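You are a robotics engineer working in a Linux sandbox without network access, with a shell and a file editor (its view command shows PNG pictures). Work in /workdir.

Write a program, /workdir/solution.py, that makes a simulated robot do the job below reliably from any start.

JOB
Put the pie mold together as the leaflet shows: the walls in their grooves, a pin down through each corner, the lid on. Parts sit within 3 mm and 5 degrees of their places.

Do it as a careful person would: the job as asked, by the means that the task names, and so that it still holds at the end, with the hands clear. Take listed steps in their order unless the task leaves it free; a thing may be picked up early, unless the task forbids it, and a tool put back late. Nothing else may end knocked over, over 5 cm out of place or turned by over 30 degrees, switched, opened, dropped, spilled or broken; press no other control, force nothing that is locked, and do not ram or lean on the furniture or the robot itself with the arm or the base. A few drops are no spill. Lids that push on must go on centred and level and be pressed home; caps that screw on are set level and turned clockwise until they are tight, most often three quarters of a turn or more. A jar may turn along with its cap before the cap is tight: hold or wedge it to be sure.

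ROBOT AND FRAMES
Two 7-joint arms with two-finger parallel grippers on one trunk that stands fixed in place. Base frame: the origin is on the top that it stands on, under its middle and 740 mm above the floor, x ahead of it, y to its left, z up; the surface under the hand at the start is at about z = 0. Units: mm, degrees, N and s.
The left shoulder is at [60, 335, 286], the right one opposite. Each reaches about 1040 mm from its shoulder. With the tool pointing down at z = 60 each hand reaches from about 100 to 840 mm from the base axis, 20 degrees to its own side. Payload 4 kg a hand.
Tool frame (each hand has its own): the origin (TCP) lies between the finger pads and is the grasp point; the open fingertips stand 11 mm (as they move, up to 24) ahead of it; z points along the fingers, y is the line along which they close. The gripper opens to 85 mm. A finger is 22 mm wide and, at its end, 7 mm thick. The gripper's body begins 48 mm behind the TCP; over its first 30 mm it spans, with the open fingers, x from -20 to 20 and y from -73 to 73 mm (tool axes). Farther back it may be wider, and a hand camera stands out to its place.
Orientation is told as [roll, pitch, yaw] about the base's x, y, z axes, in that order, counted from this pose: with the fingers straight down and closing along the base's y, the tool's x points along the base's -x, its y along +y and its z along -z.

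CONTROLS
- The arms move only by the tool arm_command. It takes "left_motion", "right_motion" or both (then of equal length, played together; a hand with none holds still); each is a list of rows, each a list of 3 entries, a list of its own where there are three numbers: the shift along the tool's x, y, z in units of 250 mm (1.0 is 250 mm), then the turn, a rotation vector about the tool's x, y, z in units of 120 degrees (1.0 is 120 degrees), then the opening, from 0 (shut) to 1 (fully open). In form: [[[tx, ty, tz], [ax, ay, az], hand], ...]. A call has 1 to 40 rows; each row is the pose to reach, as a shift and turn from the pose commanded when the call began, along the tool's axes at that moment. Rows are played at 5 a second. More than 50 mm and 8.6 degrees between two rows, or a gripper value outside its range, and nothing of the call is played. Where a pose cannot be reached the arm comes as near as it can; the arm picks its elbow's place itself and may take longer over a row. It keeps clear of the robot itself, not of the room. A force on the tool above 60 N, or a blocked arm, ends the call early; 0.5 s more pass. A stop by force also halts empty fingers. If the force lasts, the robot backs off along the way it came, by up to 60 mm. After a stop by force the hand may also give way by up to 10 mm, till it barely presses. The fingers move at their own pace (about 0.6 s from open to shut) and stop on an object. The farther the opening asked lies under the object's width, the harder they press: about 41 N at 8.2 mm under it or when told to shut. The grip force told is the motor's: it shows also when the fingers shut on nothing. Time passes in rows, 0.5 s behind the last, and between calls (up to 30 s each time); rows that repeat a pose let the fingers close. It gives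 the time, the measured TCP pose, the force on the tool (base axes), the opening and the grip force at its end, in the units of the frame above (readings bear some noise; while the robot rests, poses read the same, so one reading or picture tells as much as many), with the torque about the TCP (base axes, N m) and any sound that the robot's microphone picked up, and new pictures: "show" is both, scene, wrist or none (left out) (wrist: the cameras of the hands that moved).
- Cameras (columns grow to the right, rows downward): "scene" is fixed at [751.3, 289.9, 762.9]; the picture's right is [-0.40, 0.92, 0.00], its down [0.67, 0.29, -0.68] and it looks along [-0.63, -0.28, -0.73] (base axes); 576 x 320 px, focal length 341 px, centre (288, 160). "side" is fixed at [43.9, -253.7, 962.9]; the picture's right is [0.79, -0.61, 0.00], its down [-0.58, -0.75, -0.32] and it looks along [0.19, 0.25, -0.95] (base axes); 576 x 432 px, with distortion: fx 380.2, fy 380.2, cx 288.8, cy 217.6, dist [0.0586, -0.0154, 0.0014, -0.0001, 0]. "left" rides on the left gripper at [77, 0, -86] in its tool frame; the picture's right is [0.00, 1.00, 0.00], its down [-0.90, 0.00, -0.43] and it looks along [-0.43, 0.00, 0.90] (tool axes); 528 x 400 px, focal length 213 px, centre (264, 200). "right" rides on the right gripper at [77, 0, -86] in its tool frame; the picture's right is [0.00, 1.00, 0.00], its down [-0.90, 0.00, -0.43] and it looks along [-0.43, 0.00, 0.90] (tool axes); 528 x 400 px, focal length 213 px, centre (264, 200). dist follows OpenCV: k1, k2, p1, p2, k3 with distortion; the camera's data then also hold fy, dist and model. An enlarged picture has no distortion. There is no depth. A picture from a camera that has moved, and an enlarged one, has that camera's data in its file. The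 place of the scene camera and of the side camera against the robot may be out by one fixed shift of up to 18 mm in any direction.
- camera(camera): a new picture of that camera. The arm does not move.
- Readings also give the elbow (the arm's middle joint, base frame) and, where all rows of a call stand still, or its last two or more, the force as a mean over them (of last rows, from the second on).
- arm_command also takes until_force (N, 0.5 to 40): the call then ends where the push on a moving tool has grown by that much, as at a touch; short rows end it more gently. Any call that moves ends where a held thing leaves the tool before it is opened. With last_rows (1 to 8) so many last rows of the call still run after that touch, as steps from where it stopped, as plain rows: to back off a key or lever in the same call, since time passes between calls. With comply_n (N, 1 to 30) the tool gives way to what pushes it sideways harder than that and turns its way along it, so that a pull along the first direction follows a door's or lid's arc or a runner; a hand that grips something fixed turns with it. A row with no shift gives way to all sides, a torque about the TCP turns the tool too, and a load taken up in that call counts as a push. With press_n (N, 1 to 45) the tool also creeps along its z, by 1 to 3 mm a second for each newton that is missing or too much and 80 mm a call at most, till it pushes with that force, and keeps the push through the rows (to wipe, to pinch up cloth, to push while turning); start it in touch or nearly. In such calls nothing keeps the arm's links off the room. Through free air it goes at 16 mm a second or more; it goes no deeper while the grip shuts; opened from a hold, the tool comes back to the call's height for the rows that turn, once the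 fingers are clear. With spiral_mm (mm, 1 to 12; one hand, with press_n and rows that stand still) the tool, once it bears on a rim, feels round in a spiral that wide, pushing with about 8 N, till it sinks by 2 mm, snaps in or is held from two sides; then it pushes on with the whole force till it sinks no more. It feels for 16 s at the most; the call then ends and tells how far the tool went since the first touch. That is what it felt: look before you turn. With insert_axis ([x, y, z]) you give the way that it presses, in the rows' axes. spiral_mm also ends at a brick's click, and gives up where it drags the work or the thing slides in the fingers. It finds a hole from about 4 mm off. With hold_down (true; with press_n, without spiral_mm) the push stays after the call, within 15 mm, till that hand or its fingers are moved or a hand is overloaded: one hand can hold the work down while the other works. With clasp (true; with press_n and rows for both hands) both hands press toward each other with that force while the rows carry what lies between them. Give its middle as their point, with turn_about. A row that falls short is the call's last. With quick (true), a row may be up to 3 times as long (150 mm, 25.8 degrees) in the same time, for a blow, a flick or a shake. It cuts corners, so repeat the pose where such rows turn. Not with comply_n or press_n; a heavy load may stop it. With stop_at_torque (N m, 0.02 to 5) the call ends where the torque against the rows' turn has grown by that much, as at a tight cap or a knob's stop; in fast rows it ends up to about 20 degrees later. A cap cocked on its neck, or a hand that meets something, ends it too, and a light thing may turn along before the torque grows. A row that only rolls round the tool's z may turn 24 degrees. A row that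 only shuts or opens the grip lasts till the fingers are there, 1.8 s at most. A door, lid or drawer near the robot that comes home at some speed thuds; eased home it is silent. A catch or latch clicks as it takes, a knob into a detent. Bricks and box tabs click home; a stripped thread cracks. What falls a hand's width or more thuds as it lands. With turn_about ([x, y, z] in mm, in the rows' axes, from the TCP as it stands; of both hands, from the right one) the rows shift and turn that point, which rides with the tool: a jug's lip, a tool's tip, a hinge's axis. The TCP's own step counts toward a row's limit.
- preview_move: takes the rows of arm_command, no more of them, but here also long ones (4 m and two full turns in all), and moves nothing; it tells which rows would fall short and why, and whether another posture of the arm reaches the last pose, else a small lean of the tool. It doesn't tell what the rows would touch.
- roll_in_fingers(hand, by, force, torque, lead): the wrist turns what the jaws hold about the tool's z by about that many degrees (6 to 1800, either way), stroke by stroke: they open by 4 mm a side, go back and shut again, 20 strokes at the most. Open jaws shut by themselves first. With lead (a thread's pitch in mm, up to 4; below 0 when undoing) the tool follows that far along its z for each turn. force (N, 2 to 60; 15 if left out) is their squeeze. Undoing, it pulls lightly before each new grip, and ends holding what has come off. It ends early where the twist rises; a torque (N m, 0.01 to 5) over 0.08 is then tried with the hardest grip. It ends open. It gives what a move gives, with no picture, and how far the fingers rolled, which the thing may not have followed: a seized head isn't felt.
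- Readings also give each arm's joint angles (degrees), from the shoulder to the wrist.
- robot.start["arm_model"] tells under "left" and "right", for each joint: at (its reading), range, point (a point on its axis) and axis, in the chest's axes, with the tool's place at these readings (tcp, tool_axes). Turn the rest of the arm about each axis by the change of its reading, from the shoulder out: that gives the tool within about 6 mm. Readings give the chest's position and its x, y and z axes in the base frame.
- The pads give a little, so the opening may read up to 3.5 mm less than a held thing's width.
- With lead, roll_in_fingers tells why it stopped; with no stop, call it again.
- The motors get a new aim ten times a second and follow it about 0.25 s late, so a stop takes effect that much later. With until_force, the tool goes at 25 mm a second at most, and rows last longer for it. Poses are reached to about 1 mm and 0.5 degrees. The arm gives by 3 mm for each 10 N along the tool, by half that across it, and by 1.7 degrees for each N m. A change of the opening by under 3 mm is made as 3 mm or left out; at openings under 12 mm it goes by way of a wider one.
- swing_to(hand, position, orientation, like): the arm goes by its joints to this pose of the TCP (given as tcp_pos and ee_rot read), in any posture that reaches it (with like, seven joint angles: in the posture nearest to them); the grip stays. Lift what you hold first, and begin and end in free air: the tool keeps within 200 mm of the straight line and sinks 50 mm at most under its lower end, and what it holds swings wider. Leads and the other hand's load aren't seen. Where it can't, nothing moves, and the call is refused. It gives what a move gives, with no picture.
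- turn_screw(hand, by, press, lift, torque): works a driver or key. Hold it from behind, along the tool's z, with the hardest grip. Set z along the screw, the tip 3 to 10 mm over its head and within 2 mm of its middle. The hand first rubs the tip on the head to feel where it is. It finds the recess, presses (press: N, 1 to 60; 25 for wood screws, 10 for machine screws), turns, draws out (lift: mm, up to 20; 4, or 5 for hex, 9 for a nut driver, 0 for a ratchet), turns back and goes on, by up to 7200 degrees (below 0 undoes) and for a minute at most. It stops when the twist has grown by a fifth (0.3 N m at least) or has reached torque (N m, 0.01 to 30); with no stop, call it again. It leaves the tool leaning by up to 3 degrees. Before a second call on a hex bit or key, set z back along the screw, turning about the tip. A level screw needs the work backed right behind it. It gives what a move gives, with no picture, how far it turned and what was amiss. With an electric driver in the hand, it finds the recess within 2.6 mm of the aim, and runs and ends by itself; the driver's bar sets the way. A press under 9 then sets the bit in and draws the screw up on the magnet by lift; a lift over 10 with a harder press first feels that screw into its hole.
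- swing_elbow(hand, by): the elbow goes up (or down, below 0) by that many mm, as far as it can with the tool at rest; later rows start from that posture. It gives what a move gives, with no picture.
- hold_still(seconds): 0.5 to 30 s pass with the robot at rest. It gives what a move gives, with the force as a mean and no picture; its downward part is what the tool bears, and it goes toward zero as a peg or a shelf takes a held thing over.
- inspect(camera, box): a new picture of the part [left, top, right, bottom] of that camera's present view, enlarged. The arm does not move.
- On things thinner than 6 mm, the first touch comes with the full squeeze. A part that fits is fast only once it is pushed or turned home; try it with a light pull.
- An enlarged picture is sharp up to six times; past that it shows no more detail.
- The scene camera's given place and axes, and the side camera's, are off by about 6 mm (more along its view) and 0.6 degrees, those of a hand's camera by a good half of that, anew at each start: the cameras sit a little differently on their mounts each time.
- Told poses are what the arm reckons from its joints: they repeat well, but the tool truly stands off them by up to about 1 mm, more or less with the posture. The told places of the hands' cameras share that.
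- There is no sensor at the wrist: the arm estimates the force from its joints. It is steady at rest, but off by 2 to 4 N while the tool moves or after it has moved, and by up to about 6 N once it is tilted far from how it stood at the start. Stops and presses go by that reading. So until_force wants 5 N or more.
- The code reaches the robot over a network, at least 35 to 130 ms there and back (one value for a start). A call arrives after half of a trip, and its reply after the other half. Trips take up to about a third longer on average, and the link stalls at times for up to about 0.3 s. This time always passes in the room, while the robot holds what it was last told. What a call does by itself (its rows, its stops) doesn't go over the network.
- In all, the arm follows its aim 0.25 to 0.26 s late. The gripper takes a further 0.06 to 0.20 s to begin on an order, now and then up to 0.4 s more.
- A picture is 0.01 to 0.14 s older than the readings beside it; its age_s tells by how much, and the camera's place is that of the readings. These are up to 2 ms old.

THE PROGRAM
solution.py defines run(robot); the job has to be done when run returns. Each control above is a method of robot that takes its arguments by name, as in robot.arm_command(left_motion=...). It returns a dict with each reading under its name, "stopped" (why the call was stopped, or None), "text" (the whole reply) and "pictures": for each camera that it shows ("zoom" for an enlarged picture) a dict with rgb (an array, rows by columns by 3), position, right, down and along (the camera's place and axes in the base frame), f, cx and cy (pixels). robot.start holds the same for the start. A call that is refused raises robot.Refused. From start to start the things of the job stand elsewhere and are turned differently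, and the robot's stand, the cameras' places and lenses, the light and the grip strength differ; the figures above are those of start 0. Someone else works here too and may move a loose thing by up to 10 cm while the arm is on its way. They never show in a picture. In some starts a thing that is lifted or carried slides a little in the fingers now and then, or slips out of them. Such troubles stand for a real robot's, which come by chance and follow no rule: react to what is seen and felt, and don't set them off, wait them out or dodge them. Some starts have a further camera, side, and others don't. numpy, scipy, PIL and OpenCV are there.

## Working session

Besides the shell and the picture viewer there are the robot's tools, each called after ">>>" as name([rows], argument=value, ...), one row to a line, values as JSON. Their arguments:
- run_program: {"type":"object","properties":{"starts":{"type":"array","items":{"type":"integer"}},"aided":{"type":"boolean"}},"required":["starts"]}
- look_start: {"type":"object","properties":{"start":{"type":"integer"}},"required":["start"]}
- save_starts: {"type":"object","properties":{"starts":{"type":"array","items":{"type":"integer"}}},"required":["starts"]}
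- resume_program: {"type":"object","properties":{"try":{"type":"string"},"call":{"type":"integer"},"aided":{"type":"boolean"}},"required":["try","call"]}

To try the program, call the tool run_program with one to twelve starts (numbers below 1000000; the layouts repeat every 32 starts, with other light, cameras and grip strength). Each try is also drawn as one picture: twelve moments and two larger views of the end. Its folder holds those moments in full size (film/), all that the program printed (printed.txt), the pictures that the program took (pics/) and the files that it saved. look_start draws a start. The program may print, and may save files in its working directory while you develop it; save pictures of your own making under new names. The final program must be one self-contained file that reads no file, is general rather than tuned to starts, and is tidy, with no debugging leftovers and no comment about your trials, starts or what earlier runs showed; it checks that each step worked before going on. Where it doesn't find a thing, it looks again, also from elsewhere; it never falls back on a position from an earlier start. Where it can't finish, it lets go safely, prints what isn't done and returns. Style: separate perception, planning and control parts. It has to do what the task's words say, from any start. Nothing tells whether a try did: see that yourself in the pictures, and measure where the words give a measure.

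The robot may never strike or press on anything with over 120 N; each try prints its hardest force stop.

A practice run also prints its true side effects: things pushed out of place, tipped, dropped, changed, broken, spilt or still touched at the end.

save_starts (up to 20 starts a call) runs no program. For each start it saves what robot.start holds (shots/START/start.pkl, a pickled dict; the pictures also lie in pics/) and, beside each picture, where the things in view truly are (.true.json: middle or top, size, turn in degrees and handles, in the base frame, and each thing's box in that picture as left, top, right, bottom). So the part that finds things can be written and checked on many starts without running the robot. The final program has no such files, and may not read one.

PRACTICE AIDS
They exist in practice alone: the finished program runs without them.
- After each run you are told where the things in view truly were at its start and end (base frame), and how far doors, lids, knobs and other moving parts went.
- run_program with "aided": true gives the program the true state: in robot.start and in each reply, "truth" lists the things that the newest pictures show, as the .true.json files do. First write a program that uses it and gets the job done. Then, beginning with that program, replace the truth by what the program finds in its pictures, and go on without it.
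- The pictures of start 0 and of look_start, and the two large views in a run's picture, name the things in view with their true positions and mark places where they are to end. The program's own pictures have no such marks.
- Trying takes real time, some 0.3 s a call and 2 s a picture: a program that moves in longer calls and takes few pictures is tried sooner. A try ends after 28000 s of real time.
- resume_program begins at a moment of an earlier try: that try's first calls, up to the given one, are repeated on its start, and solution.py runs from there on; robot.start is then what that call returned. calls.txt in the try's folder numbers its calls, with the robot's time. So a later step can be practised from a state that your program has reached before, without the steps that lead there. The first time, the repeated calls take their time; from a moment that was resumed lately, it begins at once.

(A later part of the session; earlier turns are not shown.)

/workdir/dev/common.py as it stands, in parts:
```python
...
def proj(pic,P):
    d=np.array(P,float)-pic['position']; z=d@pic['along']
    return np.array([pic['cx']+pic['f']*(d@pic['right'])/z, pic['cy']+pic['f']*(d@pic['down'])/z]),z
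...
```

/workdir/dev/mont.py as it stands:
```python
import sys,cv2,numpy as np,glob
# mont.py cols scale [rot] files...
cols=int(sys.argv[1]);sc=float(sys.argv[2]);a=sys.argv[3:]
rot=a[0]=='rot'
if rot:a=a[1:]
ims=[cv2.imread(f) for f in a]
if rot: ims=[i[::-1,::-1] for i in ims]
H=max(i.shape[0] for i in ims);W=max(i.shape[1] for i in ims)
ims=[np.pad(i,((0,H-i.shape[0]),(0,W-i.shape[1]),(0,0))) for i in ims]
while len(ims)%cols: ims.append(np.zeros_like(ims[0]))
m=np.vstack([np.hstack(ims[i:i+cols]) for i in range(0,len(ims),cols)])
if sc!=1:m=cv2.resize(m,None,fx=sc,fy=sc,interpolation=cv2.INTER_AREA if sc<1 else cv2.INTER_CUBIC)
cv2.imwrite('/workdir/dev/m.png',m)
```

View /workdir/dev/m.png

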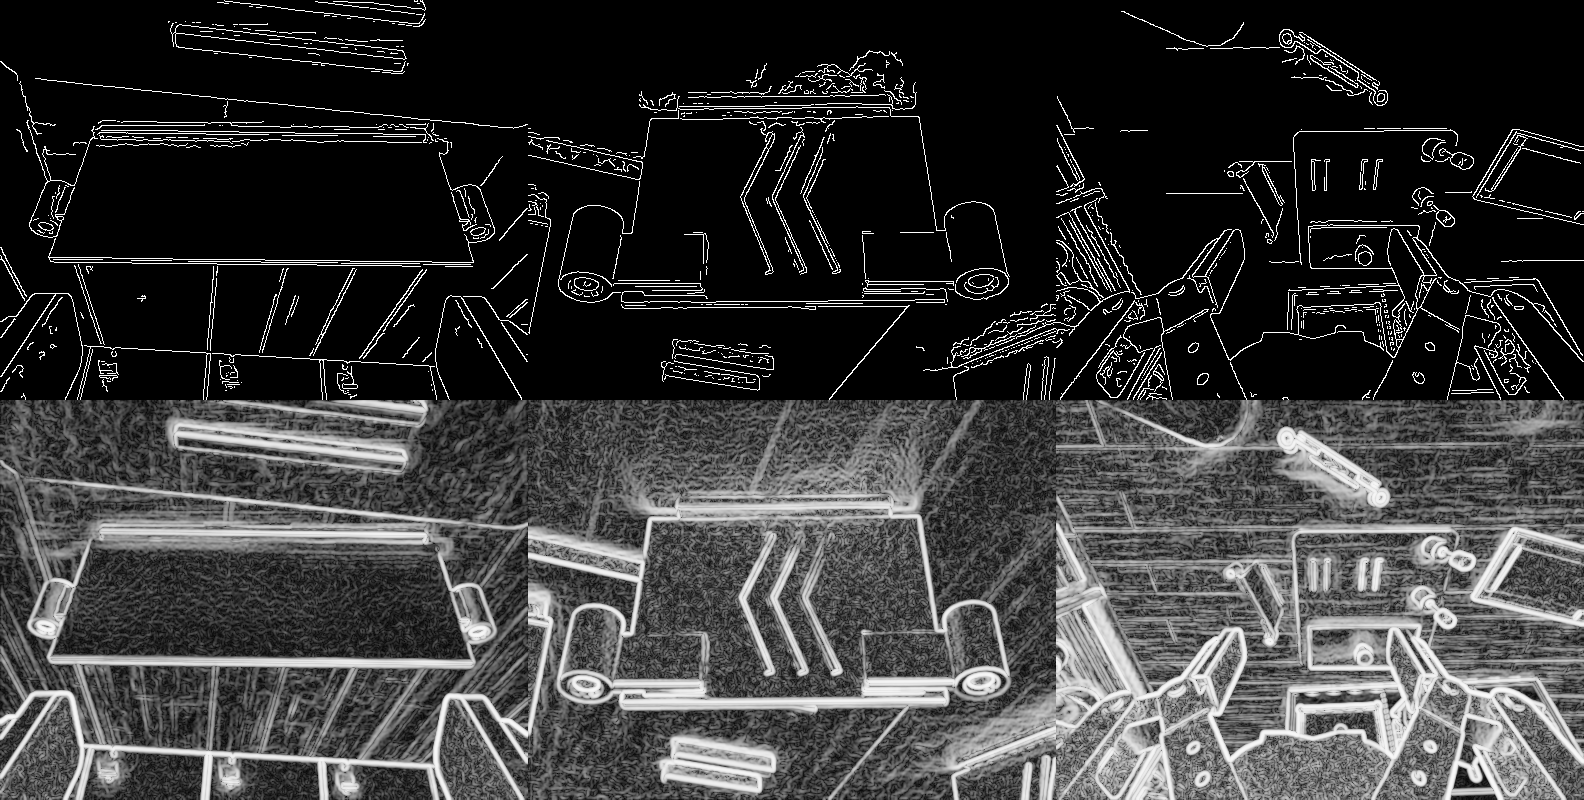

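```bash
mkdir -p /workdir/src && cd /workdir && cat > src/10_geometry.py <<'E'
# ======================================================================================
# Geometry: poses are 4 x 4 matrices, lengths are mm, angles are degrees
# ======================================================================================

X, Y, Z = np.eye(3)
TOOL_DOWN = np.diag([-1.0, 1.0, -1.0])


def unit(v):
    v = np.asarray(v, float)
    return v / np.maximum(np.linalg.norm(v, axis=-1, keepdims=True), 1e-9)


def turn(axis, angle):
    return Rotation.from_rotvec(unit(axis) * angle, degrees=True).as_matrix()


def pose(position=(0, 0, 0), axes=np.eye(3)):
    matrix = np.eye(4)
    matrix[:3, :3], matrix[:3, 3] = axes, position
    return matrix


def inverse(matrix):
    axes = matrix[:3, :3].T
    return pose(-axes @ matrix[:3, 3], axes)


def apply(matrix, points):
    return np.asarray(points, float) @ matrix[:3, :3].T + matrix[:3, 3]


def shifted(matrix, shift):
    return pose(matrix[:3, 3] + shift, matrix[:3, :3])


def twisted(matrix, twist):
    """The pose after a shift and a turn about its own origin, both along the base's axes."""
    axes = Rotation.from_rotvec(twist[3:], degrees=True).as_matrix()
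    return pose(matrix[:3, 3] + twist[:3], axes @ matrix[:3, :3])


def twist_between(first, second):
    spin = Rotation.from_matrix(second[:3, :3] @ first[:3, :3].T).as_rotvec(degrees=True)
    return np.concatenate([second[:3, 3] - first[:3, 3], spin])


def gap(first, second):
    """How far two poses are apart: (mm, degrees)."""
    twist = twist_between(first, second)
    return np.linalg.norm(twist[:3]), np.linalg.norm(twist[3:])


def angle_between(a, b):
    return np.degrees(np.arccos(np.clip(unit(a) @ unit(b), -1, 1)))


def heading(vector):
    return np.degrees(np.arctan2(vector[1], vector[0]))


def cross_matrix(v):
    return np.array([[0, -v[2], v[1]], [v[2], 0, -v[0]], [-v[1], v[0], 0]])


def carry_over(source, target):
    """The matrix that takes a twist about the point source to the same motion about target."""
    matrix = np.eye(6)
    matrix[:3, 3:] = -cross_matrix(target - source) * np.pi / 180
    return matrix


class Shape:
    """A rigid thing made of boxes (x0, x1, y0, y1, z0, z1) and upright rods (x, y, radius, z0, z1).

    circles (x, y, radius, z, facing) and strokes (start, end, facing) are lines drawn on its faces.
    """

    def __init__(self, boxes=(), rods=(), circles=(), strokes=(), bevel=0.5, rod_bevels=None, spacing=3.0):
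        boxes = np.array(boxes, float).reshape(-1, 3, 2)
        self.low, self.high = boxes.min(2), boxes.max(2)
        self.rods = np.array(rods, float).reshape(-1, 5)
        self.spacing = spacing
        rod_bevels = rod_bevels or [(0.0, 0.0)] * len(self.rods)
        edges = []
        for low, high in zip(self.low, self.high):
            edges += self._box_edges(low, high, bevel)
        for (x, y, radius, z0, z1), (lower, upper) in zip(self.rods, rod_bevels):
            edges += [self._circle(x, y, radius, z0, -1, lower), self._circle(x, y, radius, z1, 1, upper)]
        edges += [self._circle(*circle) for circle in circles]
        edges += [self._line(np.array(a, float), np.array(b, float), facing, facing, 0.0) for a, b, facing in strokes]
        edges = np.vstack(edges)
        self.bounds = np.array([edges[:, :3].min(0), edges[:, :3].max(0)])
        self.skeleton = edges[:, :3]
        self.rod_bevels = rod_bevels
        self.edges = edges[self.distance(edges[:, :3] + 0.15 * (edges[:, 6:9] + edges[:, 9:12])) > 0.02]

    def _line(self, start, end, face_a, face_b, bevel):
        count = max(1, round(np.linalg.norm(end - start) / self.spacing))
        points = start + np.outer((np.arange(count) + 0.5) / count, end - start)
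        rest = np.concatenate([unit(end - start), face_a, face_b, [bevel]])
        return np.hstack([points, np.tile(rest, (count, 1))])

    def _box_edges(self, low, high, bevel):
        lines = []
        for along in range(3):
            first, second = (along + 1) % 3, (along + 2) % 3
            for side_a, side_b in itertools.product((-1, 1), repeat=2):
                start = low.copy()
                start[first] = high[first] if side_a > 0 else low[first]
                start[second] = high[second] if side_b > 0 else low[second]
                end = start.copy()
                end[along] = high[along]
                lines.append(self._line(start, end, side_a * np.eye(3)[first], side_b * np.eye(3)[second], bevel))
        return lines

    def _circle(self, x, y, radius, z, facing, bevel=None):
        count = max(12, round(3 * np.pi * radius / self.spacing))
        angles = (np.arange(count) + 0.5) * 2 * np.pi / count
        radial = np.stack([np.cos(angles), np.sin(angles), np.zeros(count)], 1)
        face = np.tile(facing * Z, (count, 1))
        return np.hstack([[x, y, z] + radius * radial, np.cross(Z, radial), face,
                          face if bevel is None else radial, np.full((count, 1), bevel or 0.0)])

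    @property
    def centre(self):
        return self.bounds.mean(0)

    @property
    def radius(self):
        return np.linalg.norm(self.bounds[1] - self.bounds[0]) / 2

    def distance(self, points):
        """How far points of the shape's own frame lie outside it (below 0 inside)."""
        points = points[:, None]
        out = np.maximum(self.low - points, points - self.high)
        to_boxes = np.linalg.norm(np.maximum(out, 0), axis=2) + np.minimum(out.max(2), 0)
        radial = np.linalg.norm(points[..., :2] - self.rods[:, :2], axis=2) - self.rods[:, 2]
        axial = np.maximum(self.rods[:, 3] - points[..., 2], points[..., 2] - self.rods[:, 4])
        to_rods = np.hypot(np.maximum(radial, 0), np.maximum(axial, 0)) + np.minimum(np.maximum(radial, axial), 0)
        return np.hstack([to_boxes, to_rods]).min(1)

    def hides(self, points, eye):
        """Which of the points the shape hides from the eye (all in the shape's own frame)."""
        rays = eye - points
        rays = np.where(np.abs(rays) < 1e-6, 1e-6, rays)[:, None]
        points = points[:, None]
        a, b = (self.low - points) / rays, (self.high - points) / rays
        hidden = (np.maximum(np.minimum(a, b).max(2), 0) < np.minimum(np.maximum(a, b).min(2), 1)).any(1)
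        offset = points[..., :2] - self.rods[:, :2]
        square = (rays[..., :2] ** 2).sum(2)
        middle = -(offset * rays[..., :2]).sum(2) / square
        half = np.sqrt(np.maximum(middle ** 2 - ((offset ** 2).sum(2) - self.rods[:, 2] ** 2) / square, 0))
        a, b = (self.rods[:, 3] - points[..., 2]) / rays[..., 2], (self.rods[:, 4] - points[..., 2]) / rays[..., 2]
        enter = np.maximum(np.maximum(middle - half, np.minimum(a, b)), 0)
        leave = np.minimum(np.minimum(middle + half, np.maximum(a, b)), 1)
        return hidden | (enter < leave).any(1)

    def outline(self, eye):
        """The edges that the eye sees: points, their directions, and whether they are contours."""
        corner, along, face_a, face_b, bevel = np.split(self.edges, [3, 6, 9, 12], axis=1)
        sight = unit(eye - corner)
        front_a, front_b = (face_a * sight).sum(1) > 0.03, (face_b * sight).sum(1) > 0.03
        contour = front_a != front_b
        outward = unit(face_a + face_b)
        across = unit(np.cross(along, sight))
        across *= np.sign((across * outward).sum(1))[:, None]
        points = corner - bevel * (face_a + face_b) + bevel * np.where(contour[:, None], across, outward)
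        keep = (front_a | front_b) & (np.abs((along * sight).sum(1)) < 0.97)
        found = [(points[keep], along[keep], contour[keep], (corner + 0.1 * outward)[keep])]
        for (x, y, radius, z0, z1), (lower, upper) in zip(self.rods, self.rod_bevels):
            offset = eye[:2] - [x, y]
            if np.linalg.norm(offset) > max(radius + 1, 0.2 * abs(eye[2] - z1)):
                heights = np.arange(z0 + lower + 1, z1 - upper - 0.5, self.spacing / 1.5)
                for side in (-1, 1):
                    angle = np.arctan2(offset[1], offset[0]) + side * np.arccos(radius / np.linalg.norm(offset))
                    radial = np.array([np.cos(angle), np.sin(angle), 0])
                    line = [x, y, 0] + radius * radial + np.outer(heights, Z)
                    found.append((line, np.tile(Z, (len(line), 1)), np.ones(len(line), bool), line + 0.15 * radial))
        points, along, contour, probes = (np.concatenate(column) for column in zip(*found))
        seen = ~self.hides(probes, eye)
        return points[seen], along[seen], contour[seen]
E
cat > src/30_vision.py <<'E'
# ======================================================================================
# Perception: pictures, and fitting the shapes to their edges
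# ======================================================================================

class Mount:
    """How a hand's camera truly sits against the place that is told for it."""

    def __init__(self):
        self.error = np.eye(4)


class Shot:
    """One place of a camera; all the pictures taken from there share it."""

    def __init__(self, told, mount, hand=()):
        self.told, self.mount, self.hand = told, mount, list(hand)
        self.slack = np.eye(4)

    @property
    def pose(self):
        return self.told @ self.mount.error @ self.slack


class View:
    """One picture with its edges."""

    def __init__(self, picture, shot):
        self.rgb, self.shot = picture["rgb"], shot
        self.focal, self.middle = picture["f"], np.array([picture["cx"], picture["cy"]]) - 0.5
        self.size = np.array(self.rgb.shape[1::-1])
        shade = cv2.GaussianBlur(np.log(self.rgb.astype(np.float32) + 14), (0, 0), 0.8)
        dx, dy = cv2.Scharr(shade, -1, 1, 0) / 32, cv2.Scharr(shade, -1, 0, 1) / 32
        # Edge energy with its direction as a doubled angle, so that the sign of the contrast drops out.
        energy = np.dstack([(dx * dx - dy * dy).mean(2), (2 * dx * dy).mean(2)])
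        self.energy = cv2.GaussianBlur(energy, (0, 0), 0.5)
        self.grain = float(np.clip(np.percentile(np.linalg.norm(self.energy[::3, ::3], axis=2), 40) ** 0.5, 0.004, 0.016))

    @staticmethod
    def told_pose(picture):
        axes = np.stack([picture["right"], picture["down"], picture["along"]], 1)
        return pose(picture["position"], Rotation.from_matrix(axes).as_matrix())

    @property
    def eye(self):
        return self.shot.pose[:3, 3]

    def project(self, points):
        """Pixels and depths of points in the base frame."""
        local = apply(inverse(self.shot.pose), points)
        depth = np.maximum(local[..., 2], 1e-3)
        return self.middle + self.focal * local[..., :2] / depth[..., None], depth

    def contains(self, pixels, margin=2):
        return ((pixels > margin) & (pixels < self.size - 1 - margin)).all(-1)

    def rays(self, pixels):
        local = np.concatenate([(np.asarray(pixels) - self.middle) / self.focal, np.ones(np.shape(pixels)[:-1] + (1,))], -1)
        return local @ self.shot.pose[:3, :3].T

    def on_level(self, pixels, height):
        rays = self.rays(pixels)
        return self.eye + rays * ((height - self.eye[2]) / np.minimum(rays[..., 2:], -1e-3))

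    def outline(self, body, others=()):
        """The body's edges that show here: points, pixels, their normals, depths and weights."""
        eye = self.eye
        points, along, contour = body.shape.outline(apply(inverse(body.pose), eye))
        points, along = apply(body.pose, points), along @ body.pose[:3, :3].T
        pixels, depth = self.project(points)
        keep = self.contains(pixels) & (depth > 20)
        for other in [*others, *self.shot.hand]:
            if other is not body and keep.any() and other.may_hide(body, eye):
                back = inverse(other.pose)
                lifted = points[keep] + 0.6 * unit(eye - points[keep])
                keep[keep] = ~other.shape.hides(apply(back, lifted), apply(back, eye))
        points, along, pixels, depth = points[keep], along[keep], pixels[keep], depth[keep]
        tangent = unit(self.project(points + 0.5 * along)[0] - pixels)
        return points, pixels, tangent[:, ::-1] * [-1, 1], depth, np.where(contour[keep], 1.0, 0.5)

    def edge_offsets(self, pixels, normals, spread):
        """For each pixel: where along its normal an edge lies, within about spread, and how surely."""
        steps = np.arange(-np.ceil(2.5 * spread.max()) - 1, np.ceil(2.5 * spread.max()) + 1.1, 0.67)
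        line = (pixels[:, None] + steps[:, None] * normals[:, None]).astype(np.float32)
        tangent = (normals[:, None, ::-1] * [-1.5, 1.5]).astype(np.float32)
        energy = sum(cv2.remap(self.energy, line + side * tangent, None, cv2.INTER_LINEAR) for side in (-1, 0, 1)) / 3
        doubled = np.stack([normals[:, 0] ** 2 - normals[:, 1] ** 2, 2 * normals[:, 0] * normals[:, 1]], 1)
        aligned = (energy * doubled[:, None]).sum(2)
        strength = np.sqrt(np.maximum(3 * aligned - 2 * np.linalg.norm(energy, axis=2), 0))
        before, here, after = strength[:, :-2], strength[:, 1:-1], strength[:, 2:]
        peak = (here > before) & (here >= after)
        offsets = steps[1:-1] + 0.335 * (before - after) / np.minimum(before - 2 * here + after, -1e-9) * peak
        weights = peak * here ** 3 / (here ** 3 + (2.5 * self.grain) ** 3) * np.exp(-0.5 * (offsets / spread[:, None]) ** 2)
        best = weights.argmax(1)
        rows = np.arange(len(best))
        share = weights ** 2
        return (share * offsets).sum(1) / (share.sum(1) + 1e-12), weights[rows, best]


class Body:
    """A shape at a pose."""

    def __init__(self, shape, place):
        self.shape, self.pose = shape, place

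    @property
    def centre(self):
        return apply(self.pose, self.shape.centre)

    def may_hide(self, body, eye):
        line = body.centre - eye
        share = np.clip((self.centre - eye) @ line / (line @ line), 0, 1)
        return np.linalg.norm(eye + share * line - self.centre) < self.shape.radius + body.shape.radius

    def distance(self, points):
        return self.shape.distance(apply(inverse(self.pose), points))


def edge_evidence(view, body, others, reach):
    """Normal equations for a twist of the body, from the edges within about reach (mm) of its outline."""
    points, pixels, normals, depth, weights = view.outline(body, others)
    if len(points) < 4:
        return np.zeros((6, 6)), np.zeros(6), 0.0, 0.0
    scale = view.focal / depth
    spread = np.maximum(reach * scale, 0.9)
    offsets, sure = view.edge_offsets(pixels, normals, spread)
    slope = -(normals * (pixels - view.middle)).sum(1, keepdims=True) / view.focal
    push = scale[:, None] * np.hstack([normals, slope]) @ view.shot.pose[:3, :3].T
    jacobian = np.hstack([push, np.cross(points - body.pose[:3, 3], push) * np.pi / 180])
    trust = weights * sure / (0.5 ** 2 + (0.35 * scale) ** 2 + (0.5 * spread) ** 2) / 4
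    return (jacobian.T * trust) @ jacobian, jacobian.T @ (trust * offsets), weights @ sure, weights.sum()
E
cat > src/00_head.py <<'E'
"""Puts the pie mold together: long walls, short walls, four corner pins, then the lid."""

import itertools

import cv2
import numpy as np
from scipy.spatial.transform import Rotation


E
cat > dev/meas.py <<'E'
import pickle,glob,sys,re
for f in ['00_head','10_geometry','30_vision']: exec(open(f'/workdir/src/{f}.py').read())
def mirror(b): return [b,(-b[1],-b[0],*b[2:])]
def wall(d):
    bx=[(-d['fl'],d['fl'],-d['fw'],d['fw'],0,d['fh']),(-d['pl'],d['pl'],-d['pt'],d['pt'],d['p0'],d['H'])]
    bx+=mirror((d['l0'],d['l1'],d['ly0'],d['ly1'],d['lz0'],d['lz1']))
    rods=[(s*d['kx'],d['ky'],d['kr'],d['k0'],d['k1']) for s in(-1,1)]
    ci=[(s*d['kx'],d['ky'],d['ci'],d['k1'],1) for s in(-1,1)]
    return Shape(bx,rods,ci,spacing=1.5,bevel=d['bev'])
def base(d):
    bx=[(-d['L'],d['L'],-d['W'],d['W'],0,d['h0']),(-d['cx'],d['cx'],-d['cy'],d['cy'],d['h0'],d['H'])]
    for s in(-1,1):
        bx+=[(-d['L'],d['L'],s*d['ry'],s*d['W'],d['h0'],d['H']),(s*d['rx'],s*d['L'],-d['ry'],d['ry'],d['h0'],d['H'])]
        for t in(-1,1): bx.append((s*d['bx'],s*d['rx'],t*d['by'],t*d['ry'],d['h0'],d['H']))
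    return Shape(bx,spacing=1.5,bevel=d['bev'])
def lid(d):
    return Shape([(-d['L'],d['L'],-d['W'],d['W'],d['z0'],d['z1']),(-d['l'],d['l'],-d['w'],d['w'],0,d['z0'])],[(0,0,d['sr'],d['z1'],d['k0']),(0,0,d['kr'],d['k0'],d['H'])],spacing=1.5,rod_bevels=[(0,0),(d['kb'],d['kb'])],bevel=d['bev'])
def pin(d):
    return Shape([],[(0,0,d['sr'],0,d['h0']),(0,0,d['hr'],d['h0'],d['H'])],spacing=1.0,rod_bevels=[(0,0),(d['b0'],d['b1'])])
M=dict(
 lw=(wall,dict(fl=70,fw=6,fh=4,pl=78,pt=1.5,p0=4.01,H=66,l0=60,l1=80,ly0=3,ly1=6,lz0=25,lz1=42,kx=84,ky=7.5,kr=6.5,k0=24,k1=43,ci=4.2,bev=0.5),pose([298.5,434,0],turn(Z,7)),['H']),
 sw=(wall,dict(fl=28,fw=6,fh=4,pl=34.5,pt=1.5,p0=4.01,H=66,l0=18,l1=40,ly0=3,ly1=6,lz0=45,lz1=62,kx=44,ky=7.5,kr=6.5,k0=44,k1=63,ci=4.2,bev=0.5),pose([262.6,-285.2,0],turn(Z,-160)),['H']),
 b=(base,dict(L=87.5,W=47.5,h0=4,H=8,cx=70,cy=30,rx=83,ry=43,bx=72,by=30,bev=0.8),pose([257,92,0],turn(Z,-104)),['H']),
 lid=(lid,dict(L=78,W=38,z0=5,z1=8,l=73,w=33,sr=6,k0=16,kr=11,H=32,kb=2,bev=0.8),pose([357,-155,8],turn(Z,-90)),['H']),
 pin=(pin,dict(sr=2.5,h0=48,hr=7,H=68,b0=0.5,b1=2),pose([211,-79,8]),['H']))
def load(tag):
    out=[];shots={}
    for f in sorted(glob.glob(f'/workdir/runs/005_start0/{tag}[0-9]_*.pkl')):
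        p=pickle.load(open(f,'rb'));k=f.split('/')[-1].split('_')[0]
        if k not in shots: shots[k]=Shot(View.told_pose(p),mounts[p['hand']])
        v=View(p,shots[k]);v.name=f.split('/')[-1][:-4];out.append(v)
    return out
mounts=dict(left=Mount(),right=Mount())
def draw(v,bodies,sc=1):
    im=cv2.resize(v.rgb[:,:,::-1],None,fx=sc,fy=sc,interpolation=cv2.INTER_CUBIC)
    im=(255*(im/255.)**0.7).astype(np.uint8)
    for b in bodies:
        _,px,n,_,w=v.outline(b,bodies)
        for q,ww in zip((px+.5)*sc-.5,w): cv2.circle(im,tuple(np.round(q*8).astype(int)),6,(0,255,0) if ww>.7 else (255,0,255),-1,cv2.LINE_AA,3)
    return im
E
cat > dev/m0.py <<'E'
exec(open('/workdir/dev/meas.py').read())
ims=[]
for tag,names in dict(lw=['lw5_0','lw1_0'],sw=['sw3_0'],b=['b0_0'],lid=['lid3_0'],pin=['pin1_0']).items():
    fn,d,T,_=M[tag];V=load(tag)
    for v in V:
        if v.name in names:
            b=Body(fn(d),T.copy())
            for r in [4,4,4,3,3,2,2,1,1,.5,.5,.3,.3,.3]:
                H,g,s,n=edge_evidence(v,b,[],r); b.pose=twisted(b.pose,np.linalg.solve(H+np.diag([.02]*3+[.3 if r>1 else .05]*3),g))
            print(v.name,np.round(twist_between(T,b.pose),2),s/n); ims.append(draw(v,[b]))
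cv2.imwrite('/workdir/dev/m.png',np.vstack([np.hstack(ims[:3]),np.hstack(ims[3:])]))
E
time python3 dev/m0.py
```

```text
lw1_0 [-3.96 -2.23  0.32  0.47 -0.38  0.2 ] 0.43309357347567307
lw5_0 [-0.11 -0.3   5.48 -2.28  1.46 -3.83] 0.39730361013806387
sw3_0 [ 3.09  1.65 -2.34 -0.17 -1.9  -1.61] 0.3608723175413466
b0_0 [-1.71 -0.83  6.82 -0.04 -0.33  0.03] 0.8046950901316701
lid3_0 [-0.88 -2.91 -3.76 -0.53  0.24  0.16] 0.820162094058233
pin1_0 [ 1.400e-01  2.222e+01 -2.590e+01  1.260e+00  1.340e+00 -1.000e-02] 0.4858819038022688
real	0m1.445s
user	0m1.379s
sys	0m0.171s
```

View /workdir/dev/m.png

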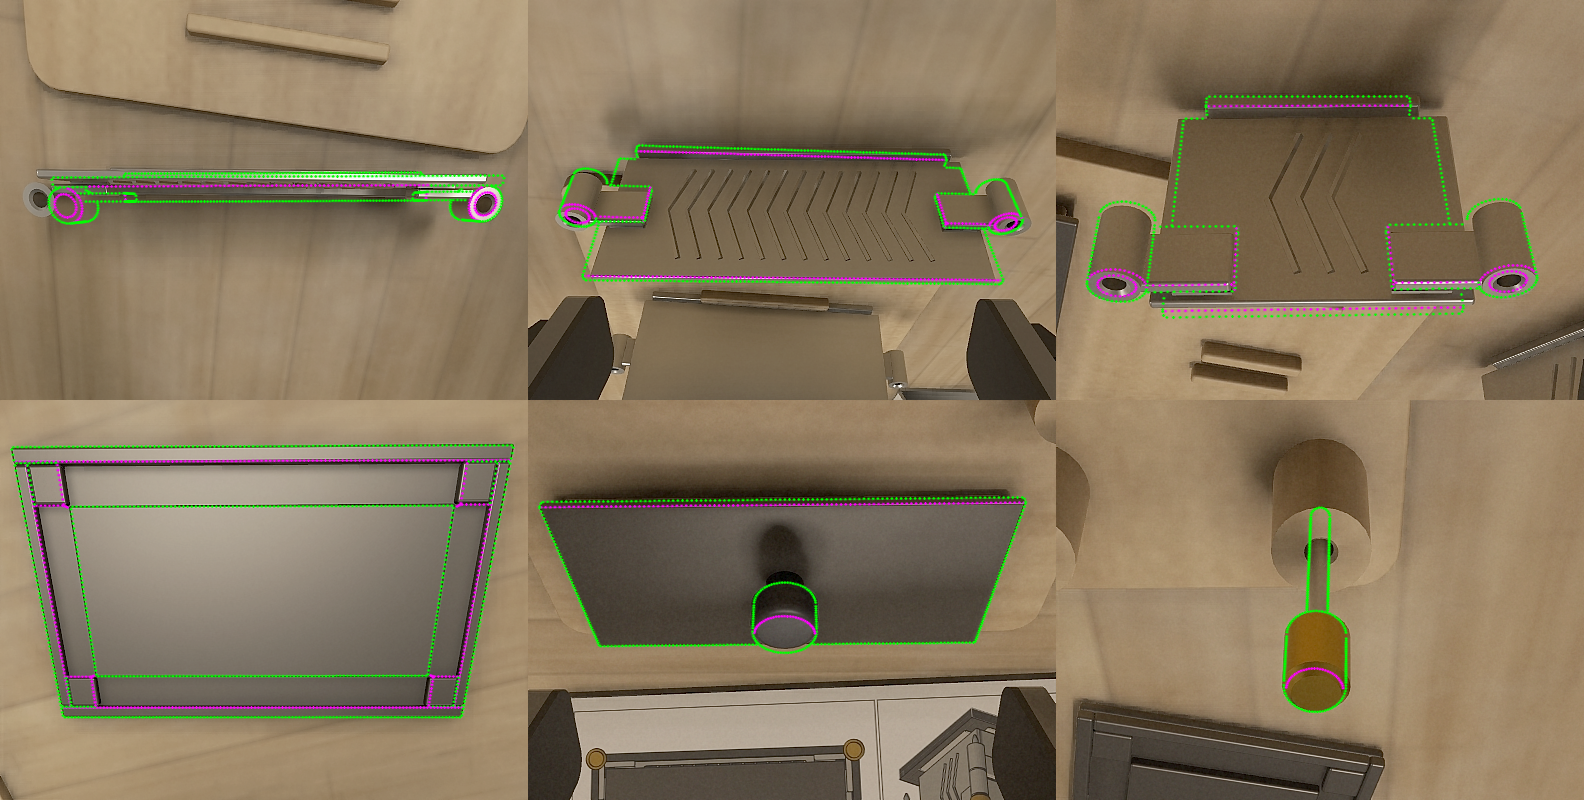

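```bash
cd /workdir && cat >> src/30_vision.py <<'E'


def adjust(bodies, views, reaches, priors=None, others=(), slack=(0.5, 0.1), mounts=False):
    """Moves the bodies, and a little the cameras, until their outlines lie on the pictures' edges.

    priors maps a body to (pose, six spreads). Gives each body's share of edges that were found.
    """
    priors = priors or {}
    shots = list(dict.fromkeys(view.shot for view in views)) if slack else []
    rigs = list(dict.fromkeys(view.shot.mount for view in views)) if mounts else []
    unknowns = [*bodies, *shots, *rigs]
    slot = {item: slice(6 * i, 6 * i + 6) for i, item in enumerate(unknowns)}
    scene = [*bodies, *others]
    for reach in reaches:
        matrix, vector = np.zeros((6 * len(unknowns),) * 2), np.zeros(6 * len(unknowns))
        tally = {body: np.zeros(2) for body in bodies}
        for view, body in itertools.product(views, bodies):
            stiffness, pull, found, total = edge_evidence(view, body, scene, reach)
            tally[body] += found, total
            camera = -carry_over(view.eye, body.pose[:3, 3]) @ np.kron(np.eye(2), view.shot.pose[:3, :3])
            links = [(slot[body], np.eye(6))] + [(slot[item], camera) for item in (view.shot, view.shot.mount) if item in slot]
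            for rows, left in links:
                vector[rows] += left.T @ pull
                for columns, right in links:
                    matrix[rows, columns] += left.T @ stiffness @ right
        beliefs = [(body, twist_between(body.pose, anchor), spreads) for body, (anchor, spreads) in priors.items()]
        beliefs += [(shot, twist_between(shot.slack, np.eye(4)), np.repeat(slack, 3)) for shot in shots]
        beliefs += [(rig, twist_between(rig.error, np.eye(4)), np.repeat((4.0, 0.4), 3)) for rig in rigs]
        for item, back, spreads in beliefs:
            weight = 1 / np.asarray(spreads, float) ** 2
            matrix[slot[item], slot[item]] += np.diag(weight)
            vector[slot[item]] += weight * back
        step = np.linalg.solve(matrix + 0.05 / (0.5 + reach) * np.eye(len(vector)), vector)
        for body in bodies:
            body.pose = twisted(body.pose, step[slot[body]])
        for shot in shots:
            shot.slack = twisted(shot.slack, step[slot[shot]])
        for rig in rigs:
            rig.error = twisted(rig.error, step[slot[rig]])
    return [tally[body][0] / max(tally[body][1], 20.0) for body in bodies]
E
cat > dev/m1.py <<'E'
exec(open('/workdir/dev/meas.py').read())
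np.set_printoptions(suppress=True,precision=2,linewidth=150)
def flat(T): return (T.copy(),[5,5,.05,.02,.02,3])
S={}
for tag in ['b','lw','lid','sw','pin']:
    fn,d,T,_=M[tag];V=load(tag); b=Body(fn(d),T.copy())
    if tag=='pin': V=V[:2]
    pr={b:flat(T) if tag!='pin' else (T.copy(),[2,2,.05,2,2,.1])}
    first=tag in('b','lid')
    W=[v for v in V if v.name.endswith('_0')]
    print(tag,adjust([b],W,[8,8,6,6,4,4,4,3,3,2,2,1,1] if first else [3,3,2,2,2,1.5,1,1,1],pr,mounts=first,slack=None if first else (.3,.05)))
    for it in range(3):
        print(tag,adjust([b],V,[1,.7,.5,.4,.3,.3] if it==0 else [.4,.3,.2,.2],pr,mounts=True),b.pose[:3,3],heading(b.pose[:3,0]))
        for k in d:
            if k in M[tag][3] or k in('p0',): continue
            x0=d[k]; xs=x0+(np.arange(-2.4,2.5,.4) if it==0 else np.arange(-.6,.61,.2) if it==1 else np.arange(-.2,.21,.1))
            if 'b'==k[0] and k not in('bx','by') or k=='kb': xs=xs[(xs>=0)&(xs<3)]
            sc=[]
            for x in xs:
                d[k]=x
                if k=='fh': d['p0']=x+.01
                try: b.shape=fn(d)
                except Exception: sc.append(-1e9); continue
                e=np.array([edge_evidence(v,b,[],.3 if it==0 else .15)[2:] for v in V]).sum(0); sc.append(e[0]-.3*e[1])
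            d[k]=round(float(xs[np.argmax(sc)]),2)
            if k=='fh': d['p0']=d[k]+.01
            b.shape=fn(d)
    print(d); print([twist_between(np.eye(4),m.error) for m in mounts.values()]); print(np.array([twist_between(np.eye(4),s.slack) for s in dict.fromkeys(v.shot for v in V)]))
    S[tag]=(d,b.pose,{v.name:(v.shot.pose) for v in V})
    for v in V: cv2.imwrite(f'/workdir/dev/o_{v.name}.png',draw(v,[b]))
    pickle.dump(S,open('/workdir/dev/S.pkl','wb'))
E
time OMP_NUM_THREADS=1 python3 dev/m1.py
```

```text
b [np.float64(0.9353217039940288)]
b [np.float64(0.7979880395694477)] [257.2   90.57   0.  ] -103.5747510725949
b [np.float64(0.7975414872798877)] [257.19  90.56   0.  ] -103.58261408329452
b [np.float64(0.8217857390509566)] [257.18  90.6    0.  ] -103.70383833249223
{'L': 87.5, 'W': 47.5, 'h0': 4.2, 'H': 8, 'cx': 70.5, 'cy': 29.8, 'rx': 82.6, 'ry': 42.7, 'bx': 70.6, 'by': 30.8, 'bev': 0.8}
[array([ 1.52, -1.41,  7.31, -0.04, -0.32, -0.32]), array([0., 0., 0., 0., 0., 0.])]
[[ 0.04  0.06 -0.04 -0.01  0.03 -0.02]
 [-0.02 -0.07  0.04  0.03 -0.02 -0.01]
 [-0.05  0.    0.17  0.03 -0.01  0.01]
 [ 0.04  0.    0.03 -0.03  0.03 -0.02]
 [ 0.01 -0.03 -0.08 -0.02 -0.05  0.02]]
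lw [np.float64(0.6986662554690016)]
lw [np.float64(0.5044717411818932)] [298.32 433.07   0.  ] 7.401918759588862
lw [np.float64(0.513012527861427)] [298.69 433.24  -0.  ] 7.462811487168823
lw [np.float64(0.5499643909894749)] [298.79 433.32   0.  ] 7.318808361538329
{'fl': 69.8, 'fw': 5.9, 'fh': 3.9, 'pl': 78.4, 'pt': 1.3, 'p0': 3.9099999999999997, 'H': 66, 'l0': 58.4, 'l1': 79.2, 'ly0': 2.0, 'ly1': 5.8, 'lz0': 27.9, 'lz1': 43.4, 'kx': 84.1, 'ky': 7.3, 'kr': 6.4, 'k0': 25.8, 'k1': 45.4, 'ci': 3.4, 'bev': 0.7}
[array([-1.67,  0.34,  7.37,  0.54,  0.63, -0.62]), array([0., 0., 0., 0., 0., 0.])]
[[-0.14 -0.18 -0.    0.03  0.09 -0.01]
 [-0.35  0.45 -0.12 -0.07 -0.06  0.02]
 [ 0.29 -0.21 -0.12  0.03  0.07  0.05]
 [ 0.09  0.2  -0.15 -0.01 -0.04  0.19]
 [ 0.26  0.15  0.12 -0.05  0.03 -0.15]
 [-0.18 -0.4   0.38  0.11 -0.05 -0.14]]
lid [np.float64(0.9007875013754415)]
lid [np.float64(0.7278381734062486)] [ 355.56 -155.68    8.  ] -90.08397382932861
lid [np.float64(0.7525401453386376)] [ 355.55 -155.57    8.  ] -89.82077276664947
lid [np.float64(0.7547829356273466)] [ 355.52 -155.53    8.  ] -89.81329128012582
{'L': 78.0, 'W': 37.9, 'z0': 7.4, 'z1': 8.0, 'l': 73.1, 'w': 33.6, 'sr': 6.7, 'k0': 16.0, 'kr': 11.5, 'H': 32, 'kb': 2.7, 'bev': 0.8}
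[array([-1.67,  0.34,  7.37,  0.54,  0.63, -0.62]), array([ 1.93,  2.59, -3.  ,  0.03,  0.12,  0.3 ])]
[[-0.02  0.31  0.23 -0.04 -0.03  0.01]
 [ 0.03  0.05 -0.48 -0.    0.04 -0.05]
 [ 0.07  0.03  0.26  0.14 -0.01  0.  ]
 [-0.04 -0.35 -0.05 -0.1   0.01  0.06]]
sw [np.float64(0.6651005019332882)]
sw [np.float64(0.4105410558864975)] [ 261.73 -285.22   -0.  ] -159.30678931626775
sw [np.float64(0.4401373889144945)] [ 261.76 -285.2     0.  ] -159.2799520143932
sw [np.float64(0.4961738707675851)] [ 261.78 -285.09    0.  ] -159.35824144011707
{'fl': 29.2, 'fw': 5.7, 'fh': 3.8, 'pl': 37.6, 'pt': 1.2, 'p0': 3.8099999999999996, 'H': 66, 'l0': 19.1, 'l1': 38.6, 'ly0': 2.6, 'ly1': 5.1, 'lz0': 47.6, 'lz1': 63.5, 'kx': 44.0, 'ky': 7.5, 'kr': 6.3, 'k0': 45.7, 'k1': 64.7, 'ci': 3.7, 'bev': 0.3}
[array([-1.67,  0.34,  7.37,  0.54,  0.63, -0.62]), array([ 0.46,  0.33, -3.03, -0.5 ,  0.67,  0.22])]
[[ 0.09 -0.08 -0.11  0.01  0.06  0.06]
 [-0.1   0.29  0.12 -0.09  0.   -0.04]
 [ 0.16 -0.49 -0.05  0.06  0.02  0.04]
 [ 0.07 -0.11  0.05  0.04 -0.02 -0.07]
 [-0.21  0.39 -0.06 -0.07 -0.02  0.02]]
pin [np.float64(0.700200542212745)]
pin [np.float64(0.5388595137857416)] [208.13 -78.06   8.  ] -0.003211464568045051
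pin [np.float64(0.6337388074731084)] [207.88 -78.21   8.  ] -0.00416109576648978
pin [np.float64(0.6352228236035625)] [207.87 -78.23   8.  ] -0.004209380720844913
{'sr': 2.1, 'h0': 48.0, 'hr': 6.9, 'H': 68, 'b0': 0.3, 'b1': 2.8}
[array([-1.67,  0.34,  7.37,  0.54,  0.63, -0.62]), array([ 3.79,  3.25, -7.07,  0.03, -0.01, -0.07])]
[[ 0.1   0.18 -0.02 -0.02  0.01  0.01]
 [-0.04 -0.13 -0.09  0.02 -0.01 -0.01]]
real	0m46.323s
user	0m46.155s
sys	0m0.200s
```

```bash
cd /workdir/dev; python3 mont.py 3 1 o_lw1_1.png o_lw3_2.png o_lw5_1.png o_lw4_1.png o_sw3_0.png o_sw1_0.png o_b0_1.png o_b4_1.png o_lid3_2.png
```

```text
(no output)
```

View /workdir/dev/m.png

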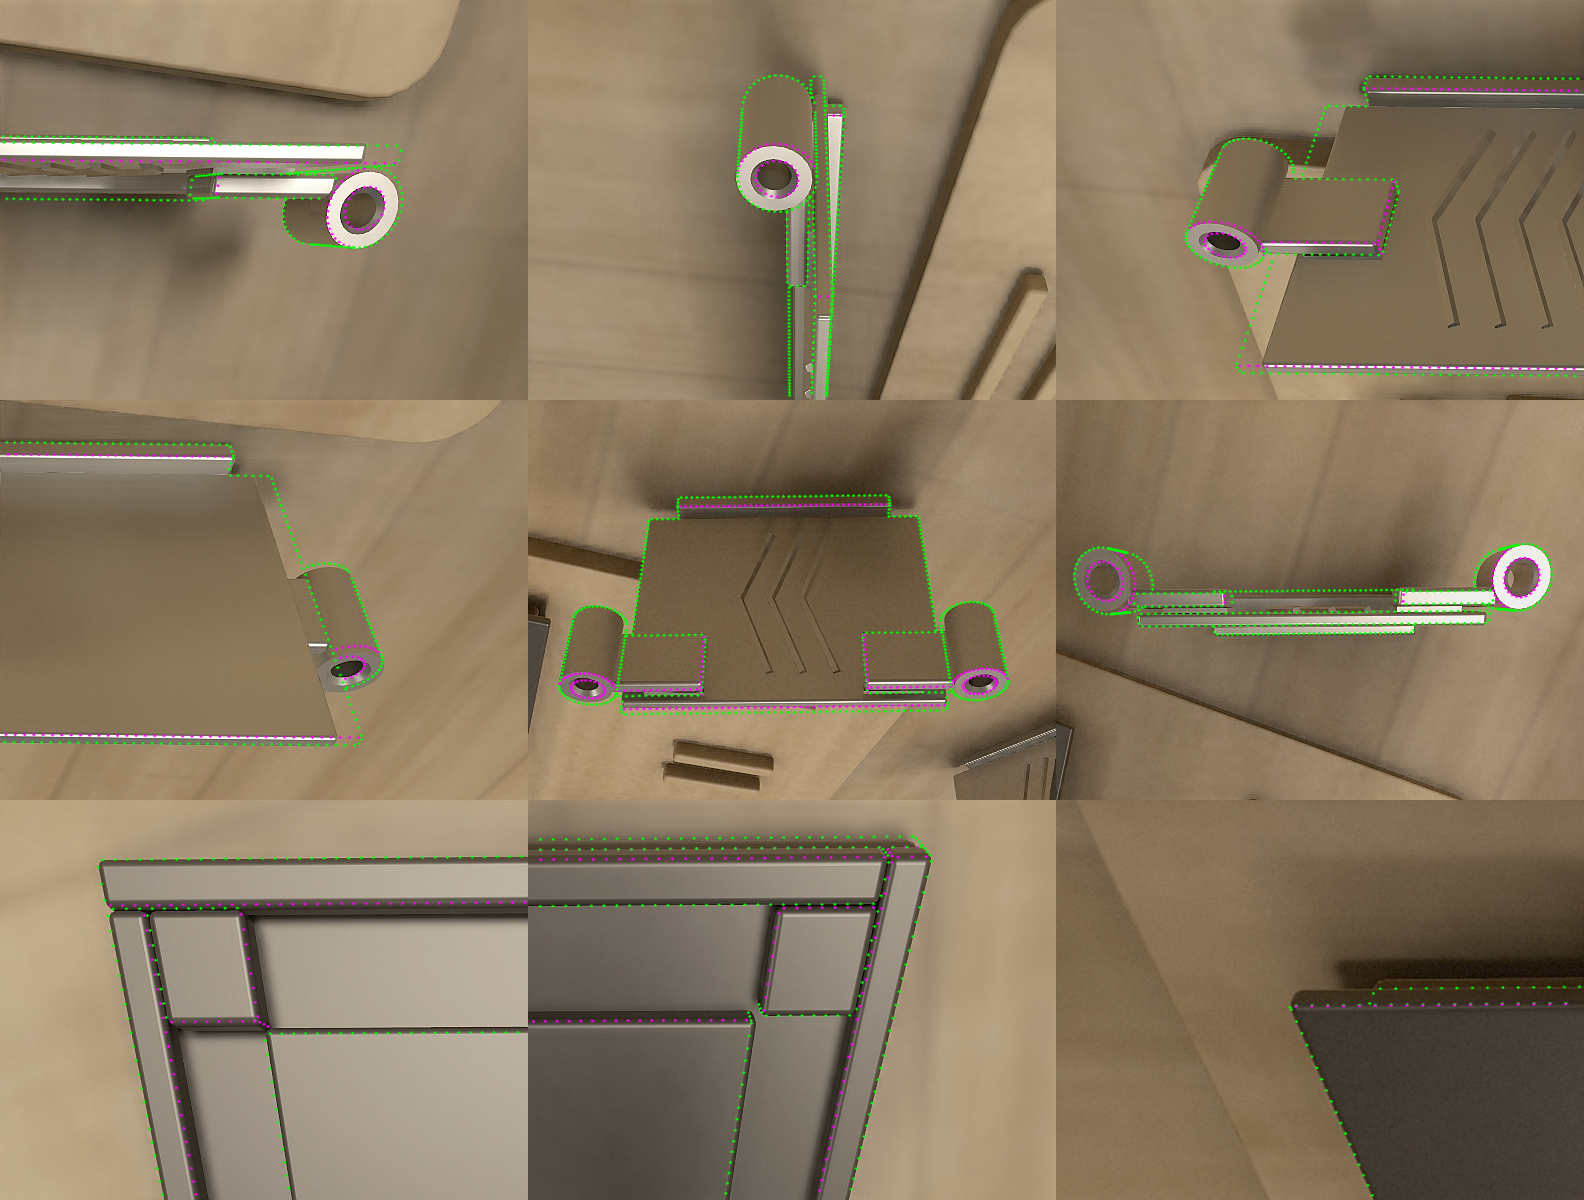

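```bash
cd /workdir && cat > dev/m2.py <<'E'
exec(open('/workdir/dev/meas.py').read())
np.set_printoptions(suppress=True,precision=2,linewidth=150)
S=pickle.load(open('/workdir/dev/S.pkl','rb'))
def flat(T): return (T.copy(),[5,5,.05,.02,.02,3])
D={k:dict(S[k][0]) for k in S}
D['lw'].update(pl=74.6,ly0=2.6,ly1=5.1,l0=59,l1=78.6,pt=1.25,bev=.4,kr=6.3,ci=3.7,ky=7.6);D['sw'].update(pt=1.25,bev=.4,ky=7.6)
D['lid'].update(z0=5,z1=8,l=74,w=34,sr=6);D['b'].update(h0=4)
mounts['left'].error=twisted(np.eye(4),np.array([0,-.5,7.3,.2,.1,-.4]));mounts['right'].error=twisted(np.eye(4),np.array([1,1.5,-3,-.2,.3,.3]))
for grp in (['b','lw'],['lid','sw']):
    B={t:Body(M[t][0](D[t]),S[t][1].copy()) for t in grp};VV={t:load(t) for t in grp};V=sum(VV.values(),[])
    pr={b:flat(b.pose) for b in B.values()}
    for it in range(3):
        print(adjust(list(B.values()),V,[1,1,.7,.7,.5,.5,.4,.4]*(it==0)+[.3]*8+[.2]*8,pr,mounts=True),[(b.pose[:3,3],round(heading(b.pose[:3,0]),2)) for b in B.values()],[twist_between(np.eye(4),m.error) for m in mounts.values()])
        for tag in grp:
          d=D[tag];b=B[tag];fn=M[tag][0]
          for k in d:
            if k in M[tag][3] or k in('p0','bev'): continue
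            x0=d[k]; xs=x0+(np.arange(-.8,.81,.2) if it==0 else np.arange(-.3,.31,.1))
            if tag=='lid' and k=='z0': xs=xs[xs<6.5]
            sc=[]
            for x in xs:
                d[k]=x
                if k=='fh': d['p0']=x+.01
                b.shape=fn(d)
                e=np.array([edge_evidence(v,b,[],.15)[2:] for v in VV[tag]]).sum(0); sc.append(e[0]-.3*e[1])
            d[k]=round(float(xs[np.argmax(sc)]),2)
            if k=='fh': d['p0']=d[k]+.01
            b.shape=fn(d)
    for tag in grp:
        print(tag,D[tag])
        for v in VV[tag]: cv2.imwrite(f'/workdir/dev/o_{v.name}.png',draw(v,[B[tag]]))
    print(np.array([twist_between(np.eye(4),s.slack) for s in dict.fromkeys(v.shot for v in V)]).std(0))
    tag=grp[1]; v=[v for v in VV[tag] if v.name==('lw5_0' if tag=='lw' else 'sw3_0')][0]
    xx,zz=np.meshgrid(np.arange(-95,95,1/6),np.arange(70,-4,-1/6))
    px,_=v.project(apply(B[tag].pose,np.dstack([xx,xx*0+1.6,zz])))
    im=cv2.remap(v.rgb[:,:,::-1],px.astype(np.float32),None,cv2.INTER_CUBIC); im=(255*(im/255.)**.6).astype(np.uint8)
    for x in range(-90,91,10): cv2.line(im,((x+95)*6,0),((x+95)*6,12),(0,0,255)); cv2.putText(im,str(x),((x+95)*6,24),0,.4,(0,0,255))
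    for z in range(0,70,10): cv2.line(im,(0,(70-z)*6),(12,(70-z)*6),(0,0,255)); cv2.putText(im,str(z),(14,(70-z)*6),0,.4,(0,0,255))
    cv2.imwrite(f'/workdir/dev/r_{tag}.png',im)
E
time OMP_NUM_THREADS=1 python3 dev/m2.py; cd dev; python3 mont.py 1 1 r_lw.png r_sw.png
```

```text
[np.float64(0.7301702290706007), np.float64(0.5617171497592619)] [(array([257.41,  90.57,   0.01]), np.float64(-103.22)), (array([299.13, 433.22,  -0.  ]), np.float64(7.05))] [array([-0.59, -0.92,  7.54,  0.17,  0.33, -0.51]), array([ 1. ,  1.5, -3. , -0.2,  0.3,  0.3])]
[np.float64(0.735108474910945), np.float64(0.609978963125008)] [(array([257.4 ,  90.62,  -0.  ]), np.float64(-103.21)), (array([299.24, 433.29,   0.  ]), np.float64(7.06))] [array([-0.47, -1.  ,  7.67,  0.14,  0.32, -0.52]), array([ 1. ,  1.5, -3. , -0.2,  0.3,  0.3])]
[np.float64(0.7355638366031041), np.float64(0.6362928480427821)] [(array([257.42,  90.67,  -0.  ]), np.float64(-103.19)), (array([299.22, 433.25,   0.  ]), np.float64(7.07))] [array([-0.44, -0.97,  7.7 ,  0.13,  0.32, -0.54]), array([ 1. ,  1.5, -3. , -0.2,  0.3,  0.3])]
b {'L': 87.5, 'W': 47.5, 'h0': 4.2, 'H': 8, 'cx': 70.4, 'cy': 29.8, 'rx': 82.8, 'ry': 42.7, 'bx': 70.7, 'by': 30.8, 'bev': 0.8}
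lw {'fl': 69.8, 'fw': 5.9, 'fh': 4.1, 'pl': 74.4, 'pt': 1.25, 'p0': 4.109999999999999, 'H': 66, 'l0': 58.4, 'l1': 79.1, 'ly0': 2.5, 'ly1': 5.8, 'lz0': 28.2, 'lz1': 44.3, 'kx': 84.5, 'ky': 7.6, 'kr': 6.0, 'k0': 25.8, 'k1': 45.8, 'ci': 3.8, 'bev': 0.4}
[0.36 0.19 0.25 0.07 0.08 0.09]
[np.float64(0.7718332617834642), np.float64(0.5378562389045135)] [(array([ 355.31, -154.69,    8.  ]), np.float64(-89.7)), (array([ 262.19, -284.67,    0.01]), np.float64(-159.59))] [array([-0.44, -0.97,  7.7 ,  0.13,  0.32, -0.54]), array([ 1.51,  1.55, -2.62, -0.22,  0.33,  0.3 ])]
[np.float64(0.8227280974069882), np.float64(0.5975655476891264)] [(array([ 355.51, -154.73,    8.  ]), np.float64(-89.82)), (array([ 262.07, -284.69,    0.01]), np.float64(-159.76))] [array([-0.44, -0.97,  7.7 ,  0.13,  0.32, -0.54]), array([ 1.91,  1.66, -2.4 , -0.21,  0.2 ,  0.35])]
[np.float64(0.8290735095846136), np.float64(0.6421464398588531)] [(array([ 355.5 , -154.72,    8.  ]), np.float64(-89.83)), (array([ 262.01, -284.67,    0.01]), np.float64(-159.76))] [array([-0.44, -0.97,  7.7 ,  0.13,  0.32, -0.54]), array([ 2.04,  1.69, -2.35, -0.2 ,  0.16,  0.34])]
lid {'L': 78.0, 'W': 37.9, 'z0': 5.0, 'z1': 7.9, 'l': 74.7, 'w': 33.7, 'sr': 6.8, 'k0': 16.0, 'kr': 11.8, 'H': 32, 'kb': 3.2, 'bev': 0.8}
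sw {'fl': 29.5, 'fw': 5.5, 'fh': 3.6, 'pl': 37.6, 'pt': 1.15, 'p0': 3.61, 'H': 66, 'l0': 18.9, 'l1': 38.7, 'ly0': 2.5, 'ly1': 5.0, 'lz0': 47.6, 'lz1': 63.4, 'kx': 44.3, 'ky': 7.7, 'kr': 6.0, 'k0': 45.8, 'k1': 64.7, 'ci': 3.8, 'bev': 0.4}
[0.15 0.31 0.31 0.05 0.04 0.05]
real	0m43.652s
user	0m43.394s
sys	0m0.216s
```

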